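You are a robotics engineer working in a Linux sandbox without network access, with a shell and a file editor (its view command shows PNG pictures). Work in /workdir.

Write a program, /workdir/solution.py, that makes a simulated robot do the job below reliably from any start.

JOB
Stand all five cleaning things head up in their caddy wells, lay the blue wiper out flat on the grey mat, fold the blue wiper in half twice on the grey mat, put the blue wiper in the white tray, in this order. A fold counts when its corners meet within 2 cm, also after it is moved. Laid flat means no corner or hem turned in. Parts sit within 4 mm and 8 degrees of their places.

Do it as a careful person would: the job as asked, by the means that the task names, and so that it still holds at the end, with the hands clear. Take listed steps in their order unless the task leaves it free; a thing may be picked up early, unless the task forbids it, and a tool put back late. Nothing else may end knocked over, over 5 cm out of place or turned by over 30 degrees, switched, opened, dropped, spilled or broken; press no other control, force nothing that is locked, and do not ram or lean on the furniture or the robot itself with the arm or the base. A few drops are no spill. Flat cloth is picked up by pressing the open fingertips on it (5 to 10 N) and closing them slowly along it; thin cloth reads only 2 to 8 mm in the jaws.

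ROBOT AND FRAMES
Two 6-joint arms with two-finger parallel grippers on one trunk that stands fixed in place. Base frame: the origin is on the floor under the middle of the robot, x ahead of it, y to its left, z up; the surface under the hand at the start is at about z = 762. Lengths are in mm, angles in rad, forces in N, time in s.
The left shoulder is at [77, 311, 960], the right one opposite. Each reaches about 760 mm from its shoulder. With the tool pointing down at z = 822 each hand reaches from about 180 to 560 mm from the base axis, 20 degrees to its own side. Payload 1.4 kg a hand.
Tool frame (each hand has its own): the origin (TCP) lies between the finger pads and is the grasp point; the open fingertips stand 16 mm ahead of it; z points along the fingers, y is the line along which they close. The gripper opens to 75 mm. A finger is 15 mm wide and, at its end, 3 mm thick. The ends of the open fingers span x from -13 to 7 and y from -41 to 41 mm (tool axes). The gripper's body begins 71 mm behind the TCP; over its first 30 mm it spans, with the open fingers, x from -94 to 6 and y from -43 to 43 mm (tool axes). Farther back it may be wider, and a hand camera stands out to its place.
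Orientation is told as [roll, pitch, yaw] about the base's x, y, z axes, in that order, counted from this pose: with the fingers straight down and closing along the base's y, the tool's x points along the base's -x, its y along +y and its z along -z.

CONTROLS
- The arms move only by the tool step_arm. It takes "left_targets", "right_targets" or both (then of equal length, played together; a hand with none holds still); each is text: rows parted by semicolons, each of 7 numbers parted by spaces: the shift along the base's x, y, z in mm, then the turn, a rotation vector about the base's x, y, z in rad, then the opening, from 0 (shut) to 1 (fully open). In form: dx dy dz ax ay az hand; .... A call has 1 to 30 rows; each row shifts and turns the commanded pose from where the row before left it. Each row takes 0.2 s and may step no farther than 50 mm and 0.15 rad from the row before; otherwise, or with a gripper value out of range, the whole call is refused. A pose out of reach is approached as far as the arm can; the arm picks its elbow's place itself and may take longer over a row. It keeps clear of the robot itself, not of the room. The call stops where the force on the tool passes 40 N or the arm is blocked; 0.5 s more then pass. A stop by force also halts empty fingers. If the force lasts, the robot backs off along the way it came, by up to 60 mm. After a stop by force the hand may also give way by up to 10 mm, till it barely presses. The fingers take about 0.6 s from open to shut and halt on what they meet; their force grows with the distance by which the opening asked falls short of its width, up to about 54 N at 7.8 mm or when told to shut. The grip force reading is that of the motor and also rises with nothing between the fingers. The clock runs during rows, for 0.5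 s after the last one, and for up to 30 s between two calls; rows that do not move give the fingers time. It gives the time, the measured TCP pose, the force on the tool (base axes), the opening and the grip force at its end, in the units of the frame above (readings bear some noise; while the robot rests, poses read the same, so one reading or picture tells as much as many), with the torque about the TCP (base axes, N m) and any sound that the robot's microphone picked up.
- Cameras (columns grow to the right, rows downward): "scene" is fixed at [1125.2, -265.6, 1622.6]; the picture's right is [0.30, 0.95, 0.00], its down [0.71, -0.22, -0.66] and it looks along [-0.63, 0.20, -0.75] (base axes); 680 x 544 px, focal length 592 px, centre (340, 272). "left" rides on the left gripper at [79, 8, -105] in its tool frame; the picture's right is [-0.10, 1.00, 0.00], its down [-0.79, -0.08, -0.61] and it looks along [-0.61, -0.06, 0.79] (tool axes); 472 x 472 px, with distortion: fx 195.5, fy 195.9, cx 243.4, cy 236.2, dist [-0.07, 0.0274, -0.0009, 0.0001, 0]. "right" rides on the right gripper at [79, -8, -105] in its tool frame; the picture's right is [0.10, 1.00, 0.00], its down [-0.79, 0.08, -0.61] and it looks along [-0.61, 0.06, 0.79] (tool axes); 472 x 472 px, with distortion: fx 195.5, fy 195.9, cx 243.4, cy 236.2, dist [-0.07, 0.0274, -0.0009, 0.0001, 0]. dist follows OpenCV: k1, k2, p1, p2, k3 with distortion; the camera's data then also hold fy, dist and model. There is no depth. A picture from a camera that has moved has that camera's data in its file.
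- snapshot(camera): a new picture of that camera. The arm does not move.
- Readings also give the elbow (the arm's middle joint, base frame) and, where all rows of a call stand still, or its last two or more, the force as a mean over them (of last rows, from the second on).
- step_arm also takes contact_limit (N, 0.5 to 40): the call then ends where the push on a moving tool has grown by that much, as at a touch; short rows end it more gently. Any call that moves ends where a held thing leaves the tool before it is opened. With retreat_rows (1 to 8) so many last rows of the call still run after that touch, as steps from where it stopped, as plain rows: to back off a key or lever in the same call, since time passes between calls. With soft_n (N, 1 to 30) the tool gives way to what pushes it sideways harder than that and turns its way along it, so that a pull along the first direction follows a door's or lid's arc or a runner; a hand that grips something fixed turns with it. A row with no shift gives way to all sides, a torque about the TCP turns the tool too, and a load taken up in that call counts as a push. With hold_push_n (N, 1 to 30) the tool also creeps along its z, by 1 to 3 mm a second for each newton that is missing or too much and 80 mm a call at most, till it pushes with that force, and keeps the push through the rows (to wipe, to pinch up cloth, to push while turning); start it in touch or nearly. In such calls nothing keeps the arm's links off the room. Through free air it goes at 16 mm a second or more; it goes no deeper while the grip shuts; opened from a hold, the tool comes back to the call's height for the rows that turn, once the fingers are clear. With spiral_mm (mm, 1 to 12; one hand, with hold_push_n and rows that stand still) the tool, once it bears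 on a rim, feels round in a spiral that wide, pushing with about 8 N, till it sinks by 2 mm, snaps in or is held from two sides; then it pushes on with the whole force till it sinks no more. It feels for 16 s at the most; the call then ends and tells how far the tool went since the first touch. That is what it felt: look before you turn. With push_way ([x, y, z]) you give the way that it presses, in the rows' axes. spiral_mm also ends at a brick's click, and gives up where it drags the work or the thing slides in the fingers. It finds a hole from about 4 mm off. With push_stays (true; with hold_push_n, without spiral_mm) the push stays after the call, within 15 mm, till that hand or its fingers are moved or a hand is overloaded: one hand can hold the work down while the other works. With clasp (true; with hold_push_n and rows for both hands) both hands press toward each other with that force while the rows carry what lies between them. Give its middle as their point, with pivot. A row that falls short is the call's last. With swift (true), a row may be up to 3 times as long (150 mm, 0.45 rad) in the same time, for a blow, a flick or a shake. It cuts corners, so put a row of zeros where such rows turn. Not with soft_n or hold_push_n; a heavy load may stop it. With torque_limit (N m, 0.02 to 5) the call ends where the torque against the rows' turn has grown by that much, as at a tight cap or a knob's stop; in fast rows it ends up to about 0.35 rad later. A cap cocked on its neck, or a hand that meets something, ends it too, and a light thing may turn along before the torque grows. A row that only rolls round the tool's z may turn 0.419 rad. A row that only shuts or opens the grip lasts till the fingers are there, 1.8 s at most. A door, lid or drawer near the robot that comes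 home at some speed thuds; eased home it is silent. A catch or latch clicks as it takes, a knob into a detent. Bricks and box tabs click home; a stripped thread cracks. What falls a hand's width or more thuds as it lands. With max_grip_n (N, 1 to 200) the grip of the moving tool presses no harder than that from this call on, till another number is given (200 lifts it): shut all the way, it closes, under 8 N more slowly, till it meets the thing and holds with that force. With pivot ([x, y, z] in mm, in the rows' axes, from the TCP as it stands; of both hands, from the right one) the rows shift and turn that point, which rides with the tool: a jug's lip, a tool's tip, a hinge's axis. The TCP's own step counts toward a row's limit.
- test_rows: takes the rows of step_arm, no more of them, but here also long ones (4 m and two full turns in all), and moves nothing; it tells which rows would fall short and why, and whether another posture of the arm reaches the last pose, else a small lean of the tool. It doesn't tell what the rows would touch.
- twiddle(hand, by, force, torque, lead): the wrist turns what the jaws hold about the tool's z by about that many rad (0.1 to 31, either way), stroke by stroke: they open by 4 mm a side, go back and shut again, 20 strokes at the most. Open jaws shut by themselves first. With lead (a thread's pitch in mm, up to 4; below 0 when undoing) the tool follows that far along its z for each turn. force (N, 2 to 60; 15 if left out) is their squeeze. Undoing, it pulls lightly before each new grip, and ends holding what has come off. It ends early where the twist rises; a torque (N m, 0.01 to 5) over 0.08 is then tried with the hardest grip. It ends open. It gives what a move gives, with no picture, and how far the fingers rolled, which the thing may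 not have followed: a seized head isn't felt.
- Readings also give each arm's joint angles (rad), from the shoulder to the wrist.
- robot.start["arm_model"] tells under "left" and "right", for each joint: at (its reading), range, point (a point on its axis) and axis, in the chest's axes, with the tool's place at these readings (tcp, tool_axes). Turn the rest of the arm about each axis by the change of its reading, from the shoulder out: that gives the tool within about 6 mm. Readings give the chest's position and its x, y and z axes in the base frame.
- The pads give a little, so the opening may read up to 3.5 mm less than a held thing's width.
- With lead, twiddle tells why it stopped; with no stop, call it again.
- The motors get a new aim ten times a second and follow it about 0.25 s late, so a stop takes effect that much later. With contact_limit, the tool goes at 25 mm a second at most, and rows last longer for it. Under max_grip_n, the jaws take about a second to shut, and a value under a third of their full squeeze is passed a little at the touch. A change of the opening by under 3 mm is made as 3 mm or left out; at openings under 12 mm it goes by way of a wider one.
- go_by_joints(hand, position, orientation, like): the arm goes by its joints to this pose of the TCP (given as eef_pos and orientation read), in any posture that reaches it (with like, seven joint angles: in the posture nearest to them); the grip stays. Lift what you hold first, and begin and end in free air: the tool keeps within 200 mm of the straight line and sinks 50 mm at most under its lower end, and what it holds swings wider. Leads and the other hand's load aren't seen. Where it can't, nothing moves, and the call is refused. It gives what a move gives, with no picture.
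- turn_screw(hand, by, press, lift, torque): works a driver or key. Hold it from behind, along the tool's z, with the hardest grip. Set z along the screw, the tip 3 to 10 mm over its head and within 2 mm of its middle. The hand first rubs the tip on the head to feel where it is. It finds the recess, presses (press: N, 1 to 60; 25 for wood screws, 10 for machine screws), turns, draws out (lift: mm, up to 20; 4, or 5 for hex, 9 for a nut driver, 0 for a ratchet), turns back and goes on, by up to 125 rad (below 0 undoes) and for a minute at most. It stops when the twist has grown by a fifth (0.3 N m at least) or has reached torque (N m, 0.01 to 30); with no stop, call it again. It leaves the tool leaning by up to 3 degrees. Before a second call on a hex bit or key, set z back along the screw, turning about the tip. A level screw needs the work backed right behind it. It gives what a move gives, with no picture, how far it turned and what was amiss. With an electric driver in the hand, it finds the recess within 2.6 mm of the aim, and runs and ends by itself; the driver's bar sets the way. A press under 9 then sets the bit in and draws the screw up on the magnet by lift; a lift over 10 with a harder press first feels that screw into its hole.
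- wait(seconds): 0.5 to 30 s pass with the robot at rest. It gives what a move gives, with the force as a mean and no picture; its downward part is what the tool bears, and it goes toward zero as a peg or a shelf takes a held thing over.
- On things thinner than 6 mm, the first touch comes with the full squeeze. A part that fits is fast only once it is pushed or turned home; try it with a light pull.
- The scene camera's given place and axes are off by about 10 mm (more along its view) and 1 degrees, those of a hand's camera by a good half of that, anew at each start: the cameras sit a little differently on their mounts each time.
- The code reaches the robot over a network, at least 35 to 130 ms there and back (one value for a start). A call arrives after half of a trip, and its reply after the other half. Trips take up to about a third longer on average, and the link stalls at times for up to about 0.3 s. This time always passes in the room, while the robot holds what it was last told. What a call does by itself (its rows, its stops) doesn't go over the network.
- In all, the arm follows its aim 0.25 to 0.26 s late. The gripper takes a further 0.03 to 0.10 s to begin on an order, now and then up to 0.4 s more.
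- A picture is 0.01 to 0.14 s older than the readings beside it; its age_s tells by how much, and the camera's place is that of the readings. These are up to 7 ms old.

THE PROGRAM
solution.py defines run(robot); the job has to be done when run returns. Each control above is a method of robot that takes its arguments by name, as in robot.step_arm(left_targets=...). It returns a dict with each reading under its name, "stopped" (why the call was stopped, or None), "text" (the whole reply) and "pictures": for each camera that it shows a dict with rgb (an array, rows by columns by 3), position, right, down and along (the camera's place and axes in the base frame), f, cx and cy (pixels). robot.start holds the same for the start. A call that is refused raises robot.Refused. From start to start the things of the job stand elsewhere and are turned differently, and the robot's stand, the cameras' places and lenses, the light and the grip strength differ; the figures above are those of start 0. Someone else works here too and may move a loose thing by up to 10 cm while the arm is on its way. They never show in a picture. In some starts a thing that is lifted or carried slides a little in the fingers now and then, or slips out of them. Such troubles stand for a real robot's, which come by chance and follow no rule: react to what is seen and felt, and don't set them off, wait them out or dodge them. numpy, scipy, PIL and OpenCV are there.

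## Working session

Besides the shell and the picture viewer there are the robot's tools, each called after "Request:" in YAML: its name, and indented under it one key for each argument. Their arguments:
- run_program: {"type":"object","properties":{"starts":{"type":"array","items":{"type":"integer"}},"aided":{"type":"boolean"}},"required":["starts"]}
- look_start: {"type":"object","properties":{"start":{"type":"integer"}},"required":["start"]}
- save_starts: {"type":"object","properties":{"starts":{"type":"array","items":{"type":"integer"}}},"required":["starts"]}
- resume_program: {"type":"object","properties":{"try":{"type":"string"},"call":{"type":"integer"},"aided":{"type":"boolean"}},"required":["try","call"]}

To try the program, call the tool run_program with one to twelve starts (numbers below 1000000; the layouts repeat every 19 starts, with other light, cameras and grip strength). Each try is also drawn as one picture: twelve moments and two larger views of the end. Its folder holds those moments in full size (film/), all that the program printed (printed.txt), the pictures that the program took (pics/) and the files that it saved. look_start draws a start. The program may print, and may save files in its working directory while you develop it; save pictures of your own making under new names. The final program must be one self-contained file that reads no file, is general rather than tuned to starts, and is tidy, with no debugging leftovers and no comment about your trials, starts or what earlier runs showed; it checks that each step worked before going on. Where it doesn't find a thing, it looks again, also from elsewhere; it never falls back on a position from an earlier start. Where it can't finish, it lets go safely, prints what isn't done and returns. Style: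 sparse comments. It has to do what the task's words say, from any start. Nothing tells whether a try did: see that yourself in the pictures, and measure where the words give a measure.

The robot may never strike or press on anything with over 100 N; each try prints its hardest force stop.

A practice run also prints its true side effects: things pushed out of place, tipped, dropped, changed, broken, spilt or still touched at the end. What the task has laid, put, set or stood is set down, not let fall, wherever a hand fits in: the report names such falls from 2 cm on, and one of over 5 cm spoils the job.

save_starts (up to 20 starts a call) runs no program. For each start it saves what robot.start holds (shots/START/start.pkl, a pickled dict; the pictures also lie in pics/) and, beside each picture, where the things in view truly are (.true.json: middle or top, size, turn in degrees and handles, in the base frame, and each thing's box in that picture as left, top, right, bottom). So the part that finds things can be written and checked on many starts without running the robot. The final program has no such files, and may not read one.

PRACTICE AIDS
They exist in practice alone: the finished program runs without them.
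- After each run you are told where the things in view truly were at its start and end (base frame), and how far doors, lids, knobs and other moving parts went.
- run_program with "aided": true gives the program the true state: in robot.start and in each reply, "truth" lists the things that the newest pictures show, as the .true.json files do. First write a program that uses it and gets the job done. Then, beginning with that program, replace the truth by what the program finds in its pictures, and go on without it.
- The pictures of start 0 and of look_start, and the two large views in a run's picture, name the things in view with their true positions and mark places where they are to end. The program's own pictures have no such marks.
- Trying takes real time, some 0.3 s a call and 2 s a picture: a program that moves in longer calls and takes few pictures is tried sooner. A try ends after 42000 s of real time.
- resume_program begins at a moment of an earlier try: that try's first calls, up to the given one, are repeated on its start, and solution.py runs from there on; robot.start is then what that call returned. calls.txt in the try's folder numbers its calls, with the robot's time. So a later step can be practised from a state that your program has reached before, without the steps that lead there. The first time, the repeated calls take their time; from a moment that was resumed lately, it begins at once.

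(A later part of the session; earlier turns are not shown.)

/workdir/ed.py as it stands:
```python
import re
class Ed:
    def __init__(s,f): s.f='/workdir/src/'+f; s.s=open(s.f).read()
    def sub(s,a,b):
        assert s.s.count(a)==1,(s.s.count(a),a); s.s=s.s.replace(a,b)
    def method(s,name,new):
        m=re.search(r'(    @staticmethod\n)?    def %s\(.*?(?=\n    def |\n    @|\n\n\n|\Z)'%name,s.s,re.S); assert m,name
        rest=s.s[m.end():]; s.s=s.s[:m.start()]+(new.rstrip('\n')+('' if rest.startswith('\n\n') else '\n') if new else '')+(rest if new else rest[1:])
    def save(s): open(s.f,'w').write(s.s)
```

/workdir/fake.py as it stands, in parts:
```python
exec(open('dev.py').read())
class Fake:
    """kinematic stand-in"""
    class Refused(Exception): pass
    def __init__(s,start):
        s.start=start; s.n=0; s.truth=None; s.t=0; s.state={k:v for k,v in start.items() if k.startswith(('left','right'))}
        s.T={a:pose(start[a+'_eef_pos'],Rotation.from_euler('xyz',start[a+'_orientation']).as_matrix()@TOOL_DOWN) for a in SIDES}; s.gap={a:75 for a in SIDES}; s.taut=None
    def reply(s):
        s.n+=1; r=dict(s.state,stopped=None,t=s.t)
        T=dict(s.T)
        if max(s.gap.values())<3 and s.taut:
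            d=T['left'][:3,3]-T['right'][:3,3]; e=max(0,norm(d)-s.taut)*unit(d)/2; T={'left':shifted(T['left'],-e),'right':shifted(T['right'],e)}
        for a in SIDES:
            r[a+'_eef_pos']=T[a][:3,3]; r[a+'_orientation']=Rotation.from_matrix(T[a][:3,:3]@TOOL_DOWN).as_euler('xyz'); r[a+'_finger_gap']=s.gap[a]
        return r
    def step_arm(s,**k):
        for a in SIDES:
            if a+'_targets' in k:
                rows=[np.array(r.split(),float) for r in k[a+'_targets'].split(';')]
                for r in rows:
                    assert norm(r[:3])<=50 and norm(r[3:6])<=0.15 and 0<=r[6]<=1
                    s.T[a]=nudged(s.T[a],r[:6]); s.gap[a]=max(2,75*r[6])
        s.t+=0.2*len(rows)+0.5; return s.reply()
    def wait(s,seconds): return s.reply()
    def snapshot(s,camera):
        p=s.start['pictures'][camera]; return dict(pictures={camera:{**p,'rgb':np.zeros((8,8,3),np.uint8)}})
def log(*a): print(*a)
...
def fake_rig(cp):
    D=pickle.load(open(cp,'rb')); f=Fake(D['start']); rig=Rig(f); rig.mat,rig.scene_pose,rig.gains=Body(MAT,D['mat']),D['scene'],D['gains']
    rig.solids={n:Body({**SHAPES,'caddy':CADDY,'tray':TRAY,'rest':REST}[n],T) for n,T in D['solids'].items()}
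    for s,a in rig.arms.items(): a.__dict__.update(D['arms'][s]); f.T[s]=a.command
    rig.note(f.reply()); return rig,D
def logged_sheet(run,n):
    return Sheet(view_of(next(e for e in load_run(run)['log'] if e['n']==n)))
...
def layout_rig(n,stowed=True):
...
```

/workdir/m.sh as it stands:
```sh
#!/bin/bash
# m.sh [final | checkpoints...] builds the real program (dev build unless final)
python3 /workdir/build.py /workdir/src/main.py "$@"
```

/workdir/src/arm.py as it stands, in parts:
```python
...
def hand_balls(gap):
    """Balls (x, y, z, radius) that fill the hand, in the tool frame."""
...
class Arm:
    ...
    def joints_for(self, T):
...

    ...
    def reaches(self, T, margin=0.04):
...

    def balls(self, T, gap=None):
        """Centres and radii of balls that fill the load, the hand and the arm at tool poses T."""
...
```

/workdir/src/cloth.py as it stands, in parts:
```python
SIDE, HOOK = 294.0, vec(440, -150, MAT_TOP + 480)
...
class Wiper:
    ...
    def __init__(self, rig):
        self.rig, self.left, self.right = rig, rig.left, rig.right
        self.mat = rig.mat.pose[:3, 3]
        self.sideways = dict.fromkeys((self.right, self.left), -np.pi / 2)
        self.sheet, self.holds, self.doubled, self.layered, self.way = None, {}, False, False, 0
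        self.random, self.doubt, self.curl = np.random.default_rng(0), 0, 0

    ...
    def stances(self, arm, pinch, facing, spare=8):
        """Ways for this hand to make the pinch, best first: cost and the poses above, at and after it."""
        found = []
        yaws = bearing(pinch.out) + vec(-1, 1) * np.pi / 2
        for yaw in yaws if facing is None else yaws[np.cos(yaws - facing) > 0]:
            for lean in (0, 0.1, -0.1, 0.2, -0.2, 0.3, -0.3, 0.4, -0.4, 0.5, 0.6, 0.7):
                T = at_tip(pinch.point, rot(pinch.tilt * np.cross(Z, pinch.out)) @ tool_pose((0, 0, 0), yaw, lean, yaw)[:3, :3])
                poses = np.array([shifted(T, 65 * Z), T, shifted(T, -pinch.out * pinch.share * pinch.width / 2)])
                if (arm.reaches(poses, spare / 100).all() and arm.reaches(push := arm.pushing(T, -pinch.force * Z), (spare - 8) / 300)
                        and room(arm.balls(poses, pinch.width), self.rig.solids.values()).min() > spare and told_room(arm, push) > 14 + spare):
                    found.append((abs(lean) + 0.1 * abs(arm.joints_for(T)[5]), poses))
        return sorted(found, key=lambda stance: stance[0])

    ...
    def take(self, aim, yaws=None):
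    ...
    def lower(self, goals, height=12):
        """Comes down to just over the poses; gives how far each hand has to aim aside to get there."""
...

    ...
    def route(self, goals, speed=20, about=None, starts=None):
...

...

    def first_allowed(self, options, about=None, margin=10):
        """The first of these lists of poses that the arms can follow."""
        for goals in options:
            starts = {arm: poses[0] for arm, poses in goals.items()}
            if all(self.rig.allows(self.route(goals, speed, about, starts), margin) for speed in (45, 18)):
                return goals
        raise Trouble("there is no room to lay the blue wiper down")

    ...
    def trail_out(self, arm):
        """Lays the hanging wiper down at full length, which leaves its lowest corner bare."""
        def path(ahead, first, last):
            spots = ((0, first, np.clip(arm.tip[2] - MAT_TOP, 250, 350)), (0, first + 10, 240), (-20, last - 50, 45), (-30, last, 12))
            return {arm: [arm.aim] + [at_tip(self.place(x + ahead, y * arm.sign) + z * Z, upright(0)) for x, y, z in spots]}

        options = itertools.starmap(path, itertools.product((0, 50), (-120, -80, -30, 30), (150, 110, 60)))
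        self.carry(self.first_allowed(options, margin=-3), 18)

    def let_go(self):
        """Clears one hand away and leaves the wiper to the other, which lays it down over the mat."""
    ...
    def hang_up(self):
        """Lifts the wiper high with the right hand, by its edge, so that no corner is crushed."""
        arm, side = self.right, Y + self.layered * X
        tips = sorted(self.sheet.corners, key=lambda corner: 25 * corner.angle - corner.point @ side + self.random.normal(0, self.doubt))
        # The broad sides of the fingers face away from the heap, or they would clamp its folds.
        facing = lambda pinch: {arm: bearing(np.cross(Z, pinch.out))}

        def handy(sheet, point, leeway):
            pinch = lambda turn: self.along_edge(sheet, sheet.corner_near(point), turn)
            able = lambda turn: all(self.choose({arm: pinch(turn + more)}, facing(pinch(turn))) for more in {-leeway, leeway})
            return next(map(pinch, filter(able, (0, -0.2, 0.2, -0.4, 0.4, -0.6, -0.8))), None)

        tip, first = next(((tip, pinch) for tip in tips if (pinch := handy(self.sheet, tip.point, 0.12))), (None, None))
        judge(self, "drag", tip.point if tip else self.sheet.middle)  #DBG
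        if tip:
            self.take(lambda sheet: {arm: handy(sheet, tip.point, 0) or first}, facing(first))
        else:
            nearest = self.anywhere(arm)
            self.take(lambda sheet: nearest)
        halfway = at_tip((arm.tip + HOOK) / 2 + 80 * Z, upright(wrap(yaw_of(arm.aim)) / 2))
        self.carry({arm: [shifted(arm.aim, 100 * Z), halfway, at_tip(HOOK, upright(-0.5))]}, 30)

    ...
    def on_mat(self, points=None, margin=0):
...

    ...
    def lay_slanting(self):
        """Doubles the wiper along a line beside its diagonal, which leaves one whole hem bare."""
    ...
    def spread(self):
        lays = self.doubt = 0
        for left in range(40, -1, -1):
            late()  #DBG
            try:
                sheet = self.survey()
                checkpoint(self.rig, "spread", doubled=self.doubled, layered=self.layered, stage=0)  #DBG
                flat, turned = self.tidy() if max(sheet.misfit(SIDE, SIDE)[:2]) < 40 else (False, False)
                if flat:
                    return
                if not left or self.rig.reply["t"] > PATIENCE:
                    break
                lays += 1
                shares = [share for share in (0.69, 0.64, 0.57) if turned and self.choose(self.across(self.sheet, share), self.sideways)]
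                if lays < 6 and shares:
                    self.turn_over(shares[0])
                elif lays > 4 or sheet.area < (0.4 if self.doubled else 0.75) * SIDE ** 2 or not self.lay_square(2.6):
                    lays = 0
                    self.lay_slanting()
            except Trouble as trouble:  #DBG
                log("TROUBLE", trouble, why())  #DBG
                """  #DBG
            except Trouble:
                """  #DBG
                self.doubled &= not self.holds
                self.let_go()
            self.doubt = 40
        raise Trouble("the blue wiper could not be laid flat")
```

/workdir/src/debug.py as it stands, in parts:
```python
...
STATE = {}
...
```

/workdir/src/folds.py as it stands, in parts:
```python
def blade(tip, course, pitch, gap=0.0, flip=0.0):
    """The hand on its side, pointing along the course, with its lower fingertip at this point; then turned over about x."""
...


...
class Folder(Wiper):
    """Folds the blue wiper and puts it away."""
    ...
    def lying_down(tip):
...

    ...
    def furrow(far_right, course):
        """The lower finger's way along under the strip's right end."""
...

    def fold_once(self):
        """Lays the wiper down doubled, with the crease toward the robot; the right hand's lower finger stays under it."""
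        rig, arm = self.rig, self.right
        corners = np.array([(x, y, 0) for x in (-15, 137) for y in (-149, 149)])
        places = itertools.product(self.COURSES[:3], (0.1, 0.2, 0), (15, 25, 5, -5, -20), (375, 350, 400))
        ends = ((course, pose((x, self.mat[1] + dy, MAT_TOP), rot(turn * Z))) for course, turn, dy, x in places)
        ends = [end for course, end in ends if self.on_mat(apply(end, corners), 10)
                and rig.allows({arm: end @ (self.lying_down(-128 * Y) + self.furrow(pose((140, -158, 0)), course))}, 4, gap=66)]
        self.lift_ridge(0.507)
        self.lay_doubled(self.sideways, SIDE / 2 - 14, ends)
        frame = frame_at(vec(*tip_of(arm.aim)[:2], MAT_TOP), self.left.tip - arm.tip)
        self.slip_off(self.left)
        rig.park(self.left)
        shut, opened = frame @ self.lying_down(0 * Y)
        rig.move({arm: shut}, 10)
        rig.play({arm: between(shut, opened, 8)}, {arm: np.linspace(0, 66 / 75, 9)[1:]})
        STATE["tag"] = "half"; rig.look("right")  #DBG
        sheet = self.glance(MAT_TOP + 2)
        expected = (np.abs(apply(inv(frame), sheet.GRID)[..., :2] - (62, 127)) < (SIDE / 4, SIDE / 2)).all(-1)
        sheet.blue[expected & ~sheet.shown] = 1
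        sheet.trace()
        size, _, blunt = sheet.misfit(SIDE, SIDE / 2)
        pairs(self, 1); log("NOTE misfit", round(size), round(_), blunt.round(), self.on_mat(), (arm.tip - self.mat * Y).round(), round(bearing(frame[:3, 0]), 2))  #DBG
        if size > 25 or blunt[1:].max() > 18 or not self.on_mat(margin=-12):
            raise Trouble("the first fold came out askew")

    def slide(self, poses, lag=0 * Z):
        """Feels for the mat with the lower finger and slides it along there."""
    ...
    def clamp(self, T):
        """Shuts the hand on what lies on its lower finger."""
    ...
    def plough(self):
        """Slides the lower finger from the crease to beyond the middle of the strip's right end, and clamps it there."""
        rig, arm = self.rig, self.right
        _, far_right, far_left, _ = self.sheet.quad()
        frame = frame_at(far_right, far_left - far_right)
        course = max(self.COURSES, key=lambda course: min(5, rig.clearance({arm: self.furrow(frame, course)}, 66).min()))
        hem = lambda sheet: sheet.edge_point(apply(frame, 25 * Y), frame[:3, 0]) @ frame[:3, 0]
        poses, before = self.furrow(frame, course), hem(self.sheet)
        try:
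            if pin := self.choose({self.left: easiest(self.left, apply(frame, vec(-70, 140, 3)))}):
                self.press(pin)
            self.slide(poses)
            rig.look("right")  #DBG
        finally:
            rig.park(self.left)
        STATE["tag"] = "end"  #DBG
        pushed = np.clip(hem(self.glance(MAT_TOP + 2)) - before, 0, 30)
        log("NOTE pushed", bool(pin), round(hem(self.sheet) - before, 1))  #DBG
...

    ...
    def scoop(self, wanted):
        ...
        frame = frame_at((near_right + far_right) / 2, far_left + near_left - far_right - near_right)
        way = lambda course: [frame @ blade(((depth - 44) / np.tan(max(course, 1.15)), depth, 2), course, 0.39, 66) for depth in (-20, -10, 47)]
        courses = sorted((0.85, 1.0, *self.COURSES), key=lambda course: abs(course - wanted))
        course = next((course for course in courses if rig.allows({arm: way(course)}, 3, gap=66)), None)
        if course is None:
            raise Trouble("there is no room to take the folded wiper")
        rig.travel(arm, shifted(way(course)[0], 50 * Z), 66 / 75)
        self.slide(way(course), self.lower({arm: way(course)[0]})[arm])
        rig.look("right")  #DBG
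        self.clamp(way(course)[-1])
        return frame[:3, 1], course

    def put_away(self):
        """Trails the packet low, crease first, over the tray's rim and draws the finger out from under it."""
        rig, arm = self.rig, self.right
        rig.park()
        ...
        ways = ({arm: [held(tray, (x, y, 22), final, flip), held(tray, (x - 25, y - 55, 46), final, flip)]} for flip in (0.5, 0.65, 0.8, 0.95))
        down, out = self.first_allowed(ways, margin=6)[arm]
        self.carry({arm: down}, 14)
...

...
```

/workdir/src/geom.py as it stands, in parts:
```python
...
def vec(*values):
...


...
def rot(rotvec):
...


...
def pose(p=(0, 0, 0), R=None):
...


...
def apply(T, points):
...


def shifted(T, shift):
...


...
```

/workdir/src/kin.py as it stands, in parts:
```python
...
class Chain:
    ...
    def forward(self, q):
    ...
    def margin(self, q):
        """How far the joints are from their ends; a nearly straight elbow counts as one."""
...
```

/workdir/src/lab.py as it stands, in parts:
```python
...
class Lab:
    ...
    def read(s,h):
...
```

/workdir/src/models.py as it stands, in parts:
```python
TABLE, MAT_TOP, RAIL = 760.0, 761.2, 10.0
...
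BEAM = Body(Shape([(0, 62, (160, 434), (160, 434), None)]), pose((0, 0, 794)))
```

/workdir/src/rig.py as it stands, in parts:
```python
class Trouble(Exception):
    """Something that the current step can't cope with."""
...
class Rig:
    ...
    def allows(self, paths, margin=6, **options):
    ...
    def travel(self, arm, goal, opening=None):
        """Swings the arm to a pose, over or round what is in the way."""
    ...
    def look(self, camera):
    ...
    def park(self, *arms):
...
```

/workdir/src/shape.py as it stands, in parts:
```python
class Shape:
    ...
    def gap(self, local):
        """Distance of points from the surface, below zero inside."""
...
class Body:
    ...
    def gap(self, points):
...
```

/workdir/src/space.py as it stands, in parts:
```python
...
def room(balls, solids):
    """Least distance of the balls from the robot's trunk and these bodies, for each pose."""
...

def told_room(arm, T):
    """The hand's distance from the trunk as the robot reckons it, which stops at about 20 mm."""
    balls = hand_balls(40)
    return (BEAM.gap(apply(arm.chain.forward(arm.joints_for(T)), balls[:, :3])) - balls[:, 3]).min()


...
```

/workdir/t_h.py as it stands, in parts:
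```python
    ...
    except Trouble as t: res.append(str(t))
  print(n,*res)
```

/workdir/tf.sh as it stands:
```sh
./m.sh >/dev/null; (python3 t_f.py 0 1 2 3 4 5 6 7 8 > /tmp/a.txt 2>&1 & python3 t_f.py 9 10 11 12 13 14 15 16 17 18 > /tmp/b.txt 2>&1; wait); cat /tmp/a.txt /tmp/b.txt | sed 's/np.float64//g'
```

```bash
cd /workdir && cat > e1.py <<'EOF'
from ed import Ed
e=Ed('cloth.py')
e.sub("self.random, self.doubt, self.curl = np.random.default_rng(0), 0, 0","self.random, self.doubt, self.snags, self.curl = np.random.default_rng(0), 0, 0, 0")
e.sub("        if tip:\n            self.take(lambda sheet: {arm: handy","        if tip and self.snags % 4 < 3:\n            self.take(lambda sheet: {arm: handy")
e.sub("lays = self.doubt = 0","lays = self.doubt = self.snags = 0")
e.sub('''                    self.lay_slanting()
            except''','''                    self.lay_slanting()
                self.snags = 0
            except''')
e.sub('''                self.let_go()
            self.doubt = 40
''','''                self.let_go()
                lays, self.snags = lays + 2 * bool(lays), self.snags + 1
            self.doubt = 40 * (1 + self.snags // 2)
''')
e.save()
EOF
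PYTHONPATH=. python3 e1.py; python3 - <<'EOF'
s=open('/workdir/fake.py').read()
s=s.replace("stopped=None,t=s.t)","stopped=None,t=s.t,text='')")
s=s.replace("s.gap[a]=max(2,75*r[6])\n","s.gap[a]=max(2,75*r[6]); s.near=min(getattr(s,'near',(99,)),(round((BEAM.gap(apply(s.T[a],HB[:,:3]))-HB[:,3]).min()),a[0],STATE.get('tag')))\n")
s=s.replace("class Fake:","HB=hand_balls(40)\nclass Fake:")
s=s.replace("    return rig\ntop_falls","    if os.environ.get('ERR'):\n        for a in rig.arms.values(): a.error[6]+=15*float(os.environ['ERR']); a.error[3]+=np.radians(4.5)*float(os.environ['ERR'])\n    return rig\ntop_falls")
open('/workdir/fake.py','w').write(s)
EOF
cat t_f.py; sed -i 's/^  print(n,\*res)/  print(n,*res,rig.robot.near)/' t_h.py
```

```text
exec(open('fake.py').read())
import time
msgs=[]
def log(*a): msgs.append(' '.join(map(str,a)))
LOG.append({})
def pairs(*a): pass
def trace(*a): pass
def rr(c,a,b,t): return poly([c+rot(t*Z)@vec(i*a/2,j*b/2,0) for i,j in ((1,1),(1,-1),(-1,-1),(-1,1))])
def locate_tray(rig): return rig.solids['tray'].pose
for n in map(int,sys.argv[1:]):
    rig=layout_rig(n); w=Folder(rig); rig.park(); msgs.clear(); rig.robot.taut=256; R=rig.right; t0=time.process_time(); out=[]
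    play=rig.play; worst=[200,'']
    def pl(paths,*a,**k):
        c=rig.clearance({a:np.array(p) for a,p in paths.items()}).min() if len({len(p) for p in paths.values()})==1 else 200
        if c<worst[0]: worst[:]=round(c),st
        return play(paths,*a,**k)
    rig.play=pl
    def setg(f):
        def g(z): w.sheet=f(); return w.sheet
        w.glance=g
    try:
        w.sheet=rect(w.place(),294,294); st='one'
        tn=lambda: bearing(R.pose[:3,2])-.45; setg(lambda: rr(level(R.tip-33*R.pose[:3,1])+rot(tn()*Z)@vec(-19+75,-21+147,0),150,294,tn()))
        w.fold_once(); rig.robot.taut=None; T=tn(); Q=rot(T*Z); out.append((round(T,2),w.sheet.quad()[0][0].round(),(w.sheet.middle-w.mat)[1].round()))
        st='two'; c=[w.sheet.middle]
        def g():
            if R.tip[2]<900 and R in w.holds: c[0]=level(R.tip)+Q@vec(-13,122,0); return rr(c[0],150,294,T)
            return rr(c[0]+75*Q@Y,150,144,T)
        setg(g); w.fold_again(); out.append([m[5:32] for m in msgs if 'NOTE pin' in m or 'course' in m])
        st='tray'; f=rig.robot.reply
        def rep(): r=f(); r['right_finger_gap']=max(8,r['right_finger_gap']); return r
        rig.robot.reply=rep
        setg(lambda: rect(level(R.tip)+40*Y,147,144) if R.tip[2]<900 and R in w.holds else rect(rig.solids['tray'].pose[:3,3],147,147))
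        w.put_away()
        print(n,'ok',w.mat[:2],out,[m[-18:] for m in msgs if 'over rim' in m],worst,round(time.process_time()-t0))
    except Trouble as t: print(n,st,w.mat[:2],out,t,why())
```

```bash
cd /workdir && sed -i 's/worst,round(time.process_time()-t0))/worst,rig.robot.near)/' t_f.py && ./tf.sh | sed -E "s/\[\(.*\]\] //" | cut -c1-150; ERR=1 ./tf.sh | sed -E "s/\[\(.*\]\] //" | cut -c1-200
```

```text
0 ok [455. -50.] ['.] 1 -38 0.85 0.95'] [1, 'two'] (35, 'l', 'down')
1 ok [ 455. -100.] ['] -3 -38 0.85 0.65'] [9, 'tray'] (39, 'r', 'down')
2 ok [405. -50.] ['.78] 4 -39 1.0 1.1'] [-3, 'two'] (35, 'l', 'down')
3 ok [405.  50.] ['38] 0 -38 1.0 1.05'] [10, 'tray'] (40, 'r', 'down')
4 ok [505.  50.] ['8] -2 -39 0.85 0.9'] [8, 'tray'] (63, 'r', 'down')
5 ok [505.   0.] ['.] 1 -38 0.85 0.95'] [8, 'tray'] (62, 'r', 'down')
6 ok [405.   0.] ['7] -2 -38 1.0 1.05'] [1, 'two'] (62, 'r', 'down')
7 ok [405. 100.] ['18] -8 -38 1.0 1.0'] [1, 'two'] (58, 'l', 'down')
8 ok [455.  50.] ['19] 1 -39 1.0 1.05'] [3, 'two'] (62, 'r', 'down')
9 ok [455. 100.] ['19] 1 -39 1.15 1.2'] [0, 'two'] (40, 'r', 'hang')
10 ok [455.   0.] ['] -1 -40 0.85 0.95'] [2, 'two'] (62, 'r', 'down')
11 ok [405.   0.] ['6] -2 -38 0.85 0.9'] [1, 'two'] (62, 'r', 'down')
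12 ok [405.  50.] ['14] -5 -38 1.0 1.1'] [1, 'two'] (40, 'r', 'down')
13 ok [505.   0.] ['91] 6 -39 0.85 0.9'] [8, 'tray'] (62, 'r', 'down')
14 ok [405.  50.] ['19] 0 -39 1.15 1.2'] [1, 'two'] (40, 'r', 'down')
15 ok [455.  50.] ['1] 0 -40 0.85 0.95'] [8, 'tray'] (63, 'r', 'down')
16 ok [ 505. -100.] ['.] 1 -38 0.85 0.75'] [7, 'tray'] (62, 'r', 'down')
17 ok [405. -50.] ['] -5 -39 0.85 0.85'] [1, 'two'] (39, 'r', 'down')
18 ok [ 455. -100.] ['.7] 4 -38 0.85 0.9'] [8, 'tray'] (39, 'r', 'down')
0 ok [455. -50.] ['55.] 1 -38 1.0 1.0'] [1, 'two'] (21, 'l', 'down')
1 ok [ 455. -100.] ['8] -3 -38 0.85 0.7'] [1, 'two'] (52, 'r', 'down')
2 ok [405. -50.] ['8] 4 -39 1.15 1.15'] [2, 'two'] (21, 'l', 'down')
3 ok [405.  50.] ['.38] 0 -38 1.0 1.1'] [11, 'tray'] (30, 'r', 'down')
4 ok [505.  50.] ['] -2 -39 0.85 0.95'] [8, 'tray'] (52, 'r', 'down')
5 ok [505.   0.] ['55.] 1 -38 1.0 1.0'] [9, 'tray'] (52, 'r', 'down')
6 ok [405.   0.] ['87] -2 -38 1.0 1.1'] [1, 'two'] (52, 'r', 'down')
7 tray [405. 100.] there is no room to take the folded wiper r reach 0.25 0/3 j4 beam 192 room -2 tray apart 417
8 ok [455.  50.] ['.19] 1 -39 1.0 1.1'] [1, 'two'] (52, 'r', 'down')
9 ok [455. 100.] ['19] 1 -39 1.15 1.2'] [1, 'two'] (31, 'r', 'hang')
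10 ok [455.   0.] ['59] -1 -40 1.0 1.0'] [0, 'two'] (52, 'r', 'down')
11 ok [405.   0.] ['] -2 -38 0.85 0.95'] [0, 'two'] (52, 'r', 'down')
12 ok [405.  50.] ['14] -5 -38 1.0 1.1'] [0, 'two'] (30, 'r', 'down')
13 ok [505.   0.] ['1] 6 -39 0.85 0.95'] [8, 'tray'] (52, 'r', 'down')
14 ok [405.  50.] ['9] 0 -39 1.15 1.25'] [0, 'two'] (30, 'r', 'down')
15 ok [455.  50.] ['.41] 0 -40 1.0 1.0'] [9, 'tray'] (52, 'r', 'down')
16 ok [ 505. -100.] ['5.] 1 -38 0.85 0.8'] [9, 'tray'] (52, 'r', 'down')
17 ok [405. -50.] ['3] -5 -39 0.85 0.9'] [1, 'two'] (21, 'l', 'down')
18 ok [ 455. -100.] ['7] 4 -38 0.85 0.95'] [8, 'tray'] (30, 'r', 'down')
```

```bash
cd /workdir && python3 - <<'EOF'
s=open('/workdir/fake.py').read()
s=s.replace("    if os.environ.get('ERR'):","    if os.environ.get('RUN'):\n        D=pickle.load(open(glob.glob('runs/*_start'+os.environ['RUN']+'/cp_*cal.pkl')[-1],'rb'))\n        for k,a in rig.arms.items(): a.error=D['arms'][k]['error']\n    if os.environ.get('ERR'):")
open('/workdir/fake.py','w').write(s)
EOF
for e in 0 0.5 1 1.4; do ERR=$e python3 t_f.py 7 | sed 's/np.float64//g'| cut -c1-220; done; for r in 178 159 140 102 183 145 133 152 170 181; do RUN=$r python3 t_f.py 7 | sed 's/np.float64//g'| cut -c1-220; done; grep -h "no room to take" runs/1[0-9][0-9]_start*/dbg.txt | cut -c1-200;  grep -l "no room to take" runs/1[0-9][0-9]_start*/dbg.txt; grep -h "NOTE course" runs/*_start{178,159,140,102,64}/dbg.txt
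```

```text
7 ok [405. 100.] [(0.2, (390.0), (21.0)), ['course 1.15 back 120 x -64 ']] ['18] -8 -38 1.0 1.0'] [1, 'two'] (58, 'l', 'down')
7 ok [405. 100.] [(0.2, (390.0), (17.0)), ['course 1.15 back 110 x -64 ']] ['18] -8 -38 1.0 1.0'] [0, 'two'] (54, 'l', 'down')
7 tray [405. 100.] [(0.2, (390.0), (15.0)), ['course 1.3 back 150 x -62 2']] there is no room to take the folded wiper r reach 0.25 0/3 j4 beam 192 room -2 tray apart 417
7 ok [405. 100.] [(0.2, (392.0), (13.0)), ['course 1.3 back 140 x -62 2']] ['] -8 -38 1.57 1.05'] [-1, 'tray'] (46, 'l', 'down')
7 ok [405. 100.] [(0.1, (350.0), (20.0)), ['course 1.15 back 90 x -63 2']] ['18] -8 -38 1.0 1.0'] [1, 'two'] (6, 'r', 'hang')
7 ok [405. 100.] [(0.2, (390.0), (17.0)), ['course 1.15 back 120 x -64 ']] ['] -8 -38 0.85 0.95'] [0, 'two'] (49, 'l', 'down')
7 ok [405. 100.] [(0.2, (390.0), (17.0)), ['course 1.15 back 110 x -64 ']] ['18] -8 -38 1.0 1.0'] [0, 'two'] (48, 'l', 'down')
7 tray [405. 100.] [(0.2, (390.0), (16.0)), ['course 1.3 back 160 x -62 2']] there is no room to take the folded wiper r reach 0.27 0/3 j4 beam 193 room -13 tray apart 436
7 ok [405. 100.] [(0.1, (350.0), (21.0)), ['course 1.15 back 90 x -63 2']] ['18] -8 -38 1.0 1.0'] [1, 'two'] (19, 'r', 'hang')
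7 ok [405. 100.] [(0.2, (390.0), (17.0)), ['course 1.15 back 100 x -64 ']] ['8] -8 -38 1.0 1.05'] [0, 'two'] (56, 'l', 'down')
7 ok [405. 100.] [(0.2, (390.0), (17.0)), ['course 1.15 back 90 x -64 2']] ['8] -8 -38 1.0 1.05'] [0, 'two'] (52, 'l', 'down')
7 ok [405. 100.] [(0.2, (390.0), (17.0)), ['course 1.15 back 90 x -64 2']] ['18] -8 -38 1.0 1.0'] [0, 'two'] (50, 'l', 'down')
7 ok [405. 100.] [(0.2, (388.0), (27.0)), ['course 1.15 back 150 x -64 ']] ['] -8 -38 1.57 0.95'] [-2, 'tray'] (80, 'l', 'down')
7 ok [405. 100.] [(0.2, (390.0), (18.0)), ['course 1.15 back 100 x -64 ']] ['18] -8 -38 1.0 1.0'] [0, 'two'] (52, 'l', 'down')
[775 #473] TROUBLE SETBACK there is no room to take the folded wiper r reach -1.04 2/3 j2 beam 303 room -9 tray apart 510
[1160 #688] TROUBLE SETBACK there is no room to take the folded wiper r reach -1.05 2/3 j2 beam 361 room -9 tray apart 495
[981 #542] TROUBLE SETBACK there is no room to take the folded wiper r reach -1.05 2/3 j2 beam 294 room -7 tray apart 504
runs/117_start82/dbg.txt
runs/121_start96/dbg.txt
runs/138_start166/dbg.txt
[517 #301] NOTE course 1.15 back 120 x -63 26
[593 #343] NOTE course 1.15 back 130 x -59 27
[530 #310] NOTE course 1.15 back 110 x -61 27
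[1297 #709] NOTE course 1.15 back 110 x -58 23
[556 #297] NOTE course 1.15 back 100 x -61
```

```bash
cd /workdir; cat > e1.py <<'EOF'
from ed import Ed
e=Ed('folds.py')
e.sub('''        way = lambda course: [frame @ blade(((depth - 44) / np.tan(max(course, 1.15)), depth, 2), course, 0.39, 66) for depth in (-20, -10, 47)]
        courses = sorted((0.85, 1.0, *self.COURSES), key=lambda course: abs(course - wanted))
        course = next((course for course in courses if rig.allows({arm: way(course)}, 3, gap=66)), None)
        if course is None:
            raise Trouble("there is no room to take the folded wiper")
        rig.travel(arm, shifted(way(course)[0], 50 * Z), 66 / 75)
        self.slide(way(course), self.lower({arm: way(course)[0]})[arm])
        rig.look("right")  #DBG
        self.clamp(way(course)[-1])
''','''        courses = sorted((0.85, 1.0, *self.COURSES), key=lambda course: abs(course - wanted))
        for pitch, course in itertools.product((0.39, 0.46, 0.53), courses):
            way = [frame @ blade(((depth - 44) / np.tan(max(course, 1.15)), depth, 2), course, pitch, 66) for depth in (-20, -10, 47)]
            if rig.allows({arm: way}, 3, gap=66):
                break
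        else:
            raise Trouble("there is no room to take the folded wiper")
        log("NOTE scoop", pitch, course)  #DBG
        rig.travel(arm, shifted(way[0], 50 * Z), 66 / 75)
        self.slide(way, self.lower({arm: way[0]})[arm])
        rig.look("right")  #DBG
        self.clamp(way[-1])
''')
e.save()
EOF
PYTHONPATH=. python3 e1.py; sed -i "s/if 'over rim' in m\]/if 'over rim' in m or 'scoop' in m]/" t_f.py; for r in 183 170 178 152 133 176 177 179 180 182 184 185 186 187; do echo == $r; RUN=$r ./tf.sh > /tmp/c.txt; grep -v " ok " /tmp/c.txt | cut -c1-230; grep " ok " /tmp/c.txt | grep -E "scoop 0.(46|53)|\((-?[0-9]|1[0-4]), '|\[-([4-9]|[1-9][0-9]), " | cut -c1-200; done
```

```text
== 183
2 ok [405. -50.] [(0.2, (366.0), (17.0)), ['course 1.15 back 0 x -66 22']] ['OTE scoop 0.39 1.0', '.78] 4 -39 1.0 1.1'] [-7, 'two'] (32, 'l', 'down')
== 170
== 178
7 ok [405. 100.] [(0.1, (350.0), (20.0)), ['course 1.15 back 90 x -63 2']] ['OTE scoop 0.39 1.0', '18] -8 -38 1.0 1.0'] [1, 'two'] (6, 'r', 'hang')
== 152
2 ok [405. -50.] [(0.2, (366.0), (17.0)), ['course 1.15 back 0 x -64 23']] ['OTE scoop 0.39 1.0', '.78] 4 -39 1.0 1.1'] [-7, 'two'] (27, 'l', 'down')
== 133
2 ok [405. -50.] [(0.2, (366.0), (17.0)), ['course 1.15 back 0 x -64 23']] ['TE scoop 0.39 1.15', '8] 4 -39 1.15 1.15'] [-7, 'two'] (28, 'l', 'down')
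== 176
== 177
7 tray [405. 100.] [(0.2, (390.0), (16.0)), ['course 1.3 back 170 x -62 2']] there is no room to take the folded wiper r reach 0.38 0/3 j4 beam 195 room -10 tray apart 422
== 179
== 180
2 ok [405. -50.] [(0.2, (364.0), (19.0)), ['course 1.15 back 0 x -66 22']] ['OTE scoop 0.39 1.0', '.78] 4 -39 1.0 1.1'] [-5, 'two'] (31, 'l', 'down')
== 182
== 184
== 185
0 ok [455. -50.] [(0.2, (366.0), (17.0)), ['course 1.15 back 0 x -66 22']] ['TE scoop 0.39 0.85', '.] 1 -38 0.85 0.95'] [0, 'two'] (13, 'l', 'down')
2 ok [405. -50.] [(0.2, (366.0), (17.0)), ['course 1.15 back 0 x -66 22']] ['OTE scoop 0.39 1.0', '.78] 4 -39 1.0 1.1'] [-7, 'two'] (13, 'l', 'down')
== 186
2 ok [405. -50.] [(0.2, (366.0), (18.0)), ['course 1.15 back 0 x -66 22']] ['OTE scoop 0.39 1.0', '.78] 4 -39 1.0 1.1'] [-7, 'two'] (27, 'l', 'down')
== 187
```

```bash
cd /workdir && cat > t_32.py <<'EOF'
exec(open('fake.py').read())
def trace(*a): pass
rig=layout_rig(int(sys.argv[1])); w=Folder(rig); rig.park(); arm=rig.right
print(np.degrees(arm.error[:6]),arm.error[6:9])
corners = np.array([(x, y, 0) for x in (-15, 137) for y in (-149, 149)])
turn = ((-252, 42, 0.6), (-219, 58, 1.2), (-174, 62, 1.55), (-124, 62, 1.55), (-66, 50, 1.3), (-3 - 24, 22, 1.1))
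for course,t,dy,x in itertools.product((1.0,1.15,1.3), (0.1, 0.2, 0,0.3), (15, -20), (375, 350, 400)):
    end=pose((x, w.mat[1] + dy, MAT_TOP), rot(t * Z)); fr=end@pose((140,-158,0))
    P=np.array(w.furrow(fr,course)); L=end@w.lying_down(-128*Y)
    arc = lambda frame: [frame @ blade((-62, y, z), course, 0.47, 0, flip) for y, z, flip in turn]
    back = next((back for back in range(0, 250, 10) if arm.reaches(arc(fr @ pose((SIDE - 28 - back) * Y))[-3:], 0).all()), 250)
    q=arm.joints_for(np.array(arc(fr @ pose((SIDE - 28 - back+10) * Y))[-3:])); m=np.minimum(q - arm.chain.range[:, 0] - vec(0, 0, .25, 0, .1, 0), arm.chain.range[:, 1] - q-vec(0,0,0,0,.1,0))
    b=arm.balls(P,66)
    print(course,t,dy,x,'mat',w.on_mat(apply(end,corners),10),'reach %.2f %.2f'%(arm.chain.margin(arm.joints_for(L)).min(),arm.chain.margin(arm.joints_for(P)).min()),'beam %.0f tray %.0f'%(room(arm.balls(np.r_[L,P],66),[]).min(),room(b,[rig.solids['tray']]).min()),'back',back,np.unravel_index(m.argmin(),m.shape))
EOF
RUN=177 python3 t_32.py 7 | sed 's/np.int64//g' | awk '$6=="True" || NR==1'
```

```text
[ 0.02 -0.05  0.24 -2.85  0.7   2.95] [-6.21 -9.71  5.08]
1.0 0.1 15 375 mat True reach 0.38 0.62 beam 44 tray -10 back 100 ((1), (2))
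1.0 0.1 15 350 mat True reach 0.34 0.53 beam 19 tray -4 back 80 ((0), (2))
1.0 0.1 15 400 mat True reach 0.41 0.70 beam 69 tray -15 back 120 ((1), (2))
1.0 0.1 -20 375 mat True reach 0.44 0.61 beam 44 tray -14 back 60 ((1), (2))
1.0 0.1 -20 350 mat True reach 0.37 0.52 beam 19 tray -7 back 40 ((0), (2))
1.0 0.1 -20 400 mat True reach 0.47 0.67 beam 69 tray -14 back 80 ((1), (2))
1.0 0.2 15 375 mat True reach 0.48 0.66 beam 55 tray -1 back 100 ((1), (2))
1.0 0.2 15 350 mat True reach 0.45 0.66 beam 30 tray 5 back 80 ((1), (2))
1.0 0.2 15 400 mat True reach 0.51 0.65 beam 80 tray -6 back 120 ((1), (2))
1.0 0.2 -20 375 mat True reach 0.48 0.60 beam 55 tray -14 back 50 ((1), (2))
1.0 0.2 -20 350 mat True reach 0.40 0.61 beam 30 tray -13 back 40 ((1), (2))
1.0 0.2 -20 400 mat True reach 0.55 0.59 beam 80 tray -15 back 80 ((1), (2))
1.0 0 15 375 mat True reach 0.27 0.47 beam 34 tray -10 back 100 ((0), (2))
1.0 0 15 350 mat True reach 0.22 0.38 beam 9 tray 12 back 80 ((0), (2))
1.0 0 15 400 mat True reach 0.31 0.56 beam 57 tray -14 back 120 ((1), (2))
1.0 0 -20 375 mat True reach 0.33 0.47 beam 34 tray -6 back 60 ((0), (2))
1.0 0 -20 350 mat True reach 0.28 0.38 beam 9 tray 18 back 50 ((0), (2))
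1.0 0 -20 400 mat True reach 0.36 0.56 beam 57 tray -14 back 80 ((1), (2))
1.0 0.3 -20 375 mat True reach 0.55 0.53 beam 68 tray -15 back 50 ((1), (2))
1.0 0.3 -20 350 mat True reach 0.47 0.54 beam 43 tray -15 back 30 ((1), (2))
1.0 0.3 -20 400 mat True reach 0.63 0.52 beam 93 tray -15 back 70 ((1), (2))
1.15 0.1 15 375 mat True reach 0.38 0.61 beam 44 tray -6 back 130 ((0), (2))
1.15 0.1 15 350 mat True reach 0.34 0.54 beam 19 tray -0 back 110 ((0), (2))
1.15 0.1 15 400 mat True reach 0.41 0.60 beam 69 tray -12 back 160 ((0), (2))
1.15 0.1 -20 375 mat True reach 0.44 0.55 beam 44 tray -14 back 90 ((0), (2))
1.15 0.1 -20 350 mat True reach 0.37 0.52 beam 19 tray -15 back 70 ((0), (2))
1.15 0.1 -20 400 mat True reach 0.47 0.54 beam 69 tray -15 back 120 ((0), (2))
1.15 0.2 15 375 mat True reach 0.48 0.53 beam 55 tray 4 back 140 ((0), (2))
1.15 0.2 15 350 mat True reach 0.45 0.55 beam 30 tray 10 back 110 ((0), (2))
1.15 0.2 15 400 mat True reach 0.51 0.52 beam 80 tray -1 back 170 ((1), (2))
1.15 0.2 -20 375 mat True reach 0.48 0.48 beam 55 tray -14 back 100 ((0), (2))
1.15 0.2 -20 350 mat True reach 0.40 0.49 beam 30 tray -15 back 70 ((0), (2))
1.15 0.2 -20 400 mat True reach 0.55 0.47 beam 80 tray -15 back 120 ((1), (2))
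1.15 0 15 375 mat True reach 0.27 0.52 beam 34 tray -14 back 130 ((0), (2))
1.15 0 15 350 mat True reach 0.22 0.44 beam 9 tray -0 back 110 ((0), (2))
1.15 0 15 400 mat True reach 0.31 0.59 beam 57 tray -15 back 150 ((0), (2))
1.15 0 -20 375 mat True reach 0.33 0.49 beam 34 tray -15 back 100 ((0), (3))
1.15 0 -20 350 mat True reach 0.28 0.40 beam 9 tray 2 back 80 ((0), (3))
1.15 0 -20 400 mat True reach 0.36 0.57 beam 57 tray -14 back 120 ((0), (2))
1.15 0.3 -20 375 mat True reach 0.55 0.42 beam 68 tray -15 back 100 ((1), (2))
1.15 0.3 -20 350 mat True reach 0.47 0.43 beam 43 tray -11 back 70 ((0), (2))
1.15 0.3 -20 400 mat True reach 0.63 0.41 beam 93 tray -15 back 130 ((1), (2))
1.3 0.1 15 375 mat True reach 0.38 0.49 beam 44 tray 0 back 180 ((0), (2))
1.3 0.1 15 350 mat True reach 0.34 0.50 beam 19 tray 6 back 150 ((0), (2))
1.3 0.1 15 400 mat True reach 0.41 0.48 beam 69 tray -5 back 210 ((0), (2))
1.3 0.1 -20 375 mat True reach 0.44 0.44 beam 44 tray -15 back 140 ((0), (2))
1.3 0.1 -20 350 mat True reach 0.37 0.44 beam 19 tray -15 back 120 ((0), (3))
1.3 0.1 -20 400 mat True reach 0.47 0.43 beam 69 tray -15 back 170 ((0), (2))
1.3 0.2 15 375 mat True reach 0.48 0.42 beam 55 tray 10 back 200 ((0), (2))
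1.3 0.2 15 350 mat True reach 0.45 0.43 beam 30 tray 12 back 160 ((0), (2))
1.3 0.2 15 400 mat True reach 0.51 0.41 beam 80 tray 5 back 240 ((1), (2))
1.3 0.2 -20 375 mat True reach 0.48 0.38 beam 55 tray -15 back 150 ((0), (2))
1.3 0.2 -20 350 mat True reach 0.40 0.39 beam 30 tray -15 back 120 ((0), (2))
1.3 0.2 -20 400 mat True reach 0.55 0.38 beam 80 tray -15 back 190 ((0), (2))
1.3 0 15 375 mat True reach 0.27 0.52 beam 34 tray -9 back 170 ((0), (3))
1.3 0 15 350 mat True reach 0.22 0.44 beam 9 tray -4 back 150 ((0), (3))
1.3 0 15 400 mat True reach 0.31 0.55 beam 57 tray -15 back 200 ((0), (3))
1.3 0 -20 375 mat True reach 0.33 0.49 beam 34 tray -15 back 140 ((0), (3))
1.3 0 -20 350 mat True reach 0.28 0.40 beam 9 tray -14 back 110 ((0), (3))
1.3 0 -20 400 mat True reach 0.36 0.49 beam 57 tray -14 back 160 ((0), (3))
1.3 0.3 -20 375 mat True reach 0.55 0.34 beam 68 tray -13 back 170 ((1), (2))
1.3 0.3 -20 350 mat True reach 0.47 0.35 beam 43 tray -7 back 130 ((0), (2))
1.3 0.3 -20 400 mat True reach 0.63 0.33 beam 93 tray -15 back 230 ((1), (2))
```

```bash
cd /workdir && cat > e1.py <<'EOF'
from ed import Ed
e=Ed('space.py')
e.sub('''def told_room(arm, T):
    """The hand's distance from the trunk as the robot reckons it, which stops at about 20 mm."""
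    balls = hand_balls(40)
    return (BEAM.gap(apply(arm.chain.forward(arm.joints_for(T)), balls[:, :3])) - balls[:, 3]).min()
''','''def told_room(arm, poses):
    """The hand's least distance from the trunk as the robot reckons it, which stops at about 20 mm."""
    balls = hand_balls(40)
    centres = np.array([apply(T, balls[:, :3]) for T in arm.chain.forward(arm.joints_for(np.asarray(poses)))])
    return (BEAM.gap(centres) - balls[:, 3]).min()
''')
e.save()
e=Ed('cloth.py')
e.sub("told_room(arm, push)","told_room(arm, [push])")
e.sub('''            if all(self.rig.allows(self.route(goals, speed, about, starts), margin) for speed in (45, 18)):
''','''            routes = (self.route(goals, speed, about, starts) for speed in (45, 18))
            if all(self.rig.allows(paths, margin) and min(itertools.starmap(told_room, paths.items())) > margin + 14 for paths in routes):
''')
e.sub("def first_allowed(self, options, about=None, margin=10):","def first_allowed(self, options, about, margin):")
e.sub("self.first_allowed(options, margin=-3)","self.first_allowed(options, None, -3)")
e.save()
e=Ed('folds.py')
e.sub("self.first_allowed(ways, margin=6)","self.first_allowed(ways, None, 6)")
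e.sub("key=lambda course: min(5, rig.clearance","key=lambda course: min(1, rig.clearance")
e.sub("course))}, 4, gap=66)]","course))}, 6, gap=66)]")
e.save()
EOF
PYTHONPATH=. python3 e1.py; grep -n "first_allowed" src/*.py | cut -c1-140; for r in 183 170 178 152 133 176 177 179 180 182 184 185 186 187; do echo == $r; RUN=$r ./tf.sh > /tmp/c$r.txt; grep -v " ok " /tmp/c$r.txt | cut -c1-230; grep " ok " /tmp/c$r.txt | grep -E "scoop 0.(46|53)|\((-?[0-9]|1[0-4]), '|\[-([8-9]|[1-9][0-9]), |back 1[4-7]" | cut -c1-200; done; cat /tmp/c1*.txt | sed -E "s/^([0-9]+) .*course ([0-9.]+) .*/\1 \2/" | sort -n | uniq -c | awk '{printf "%s:%s x%s  ", $2,$3,$1}'
```

```text
src/cloth.py:159:    def first_allowed(self, options, about, margin):
src/cloth.py:195:        self.carry(self.first_allowed(options, None, -3), 18)
src/cloth.py:343:        rise = self.first_allowed(({arm: [arm.aim, shifted(arm.aim, 50 * Z), *path] for arm, path in rise.items()} for rise
src/cloth.py:349:        lays = self.first_allowed((poses([self.place(dx, dy) + vec(way * (SIDE / 2 - 10 - back), 0, z) for back, z in steps
src/cloth.py:524:        paths = self.first_allowed((lay(leans, *way) for way in ways if hangs_free(*way) for leans in leanings), about, 4)
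src/folds.py:215:        down, out = self.first_allowed(ways, None, 6)[arm]
== 183
== 170
9 ok [455. 100.] [(0.1, (398.0), (31.0)), ['course 1.15 back 170 x -64 ']] ['TE scoop 0.39 0.85', '9] 1 -39 0.85 0.95'] [4, 'tray'] (65, 'r', 'hang')
== 178
== 152
== 133
2 ok [405. -50.] [(0.2, (390.0), (17.0)), ['course 1.3 back 0 x -62 24']] ['TE scoop 0.39 1.15', '8] 4 -39 1.15 1.15'] [-12, 'two'] (51, 'l', 'down')
== 176
9 ok [455. 100.] [(0.1, (398.0), (30.0)), ['course 1.15 back 140 x -63 ']] ['OTE scoop 0.39 1.3', '.19] 1 -39 1.3 1.2'] [-2, 'tray'] (49, 'r', 'hang')
== 177
9 ok [455. 100.] [(0.1, (374.0), (20.0)), ['course 1.15 back 140 x -64 ']] ['TE scoop 0.39 1.15', '9] 1 -39 1.15 1.15'] [2, 'two'] (62, 'l', 'down')
== 179
9 ok [455. 100.] [(0.1, (398.0), (30.0)), ['course 1.15 back 160 x -64 ']] ['TE scoop 0.39 0.85', '9] 1 -39 0.85 0.95'] [5, 'two'] (62, 'r', 'hang')
== 180
== 182
9 ok [455. 100.] [(0.1, (398.0), (28.0)), ['course 1.15 back 170 x -63 ']] ['TE scoop 0.39 0.85', '9] 1 -39 0.85 0.95'] [3, 'tray'] (71, 'r', 'hang')
== 184
== 185
9 ok [455. 100.] [(0.1, (400.0), (23.0)), ['course 1.15 back 150 x -64 ']] ['TE scoop 0.39 0.85', '9] 1 -39 0.85 0.95'] [2, 'two'] (50, 'r', 'hang')
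== 186
9 ok [455. 100.] [(0.1, (400.0), (22.0)), ['course 1.15 back 140 x -64 ']] ['TE scoop 0.39 0.85', '9] 1 -39 0.85 0.95'] [2, 'two'] (55, 'r', 'hang')
== 187
9 ok [455. 100.] [(0.1, (374.0), (29.0)), ['course 1.15 back 140 x -63 ']] ['TE scoop 0.39 1.15', '9] 1 -39 1.15 1.15'] [5, 'two'] (64, 'r', 'down')
0:1.15 x13  0:1.3 x1  1:1.15 x14  2:1.15 x6  2:1.3 x8  3:1.15 x14  4:1.15 x14  5:1.15 x14  6:1.15 x14  7:1.15 x14  8:1.15 x14  9:1.15 x14  10:1.15 x14  11:1.15 x14  12:1.15 x12  12:1.3 x2  13:1.15 x14  14:1.15 x13  14:1.3 x1  15:1.15 x14  16:1.15 x14  17:1.15 x13  17:1.3 x1  18:1.15 x12  18:1.3 x2  
```

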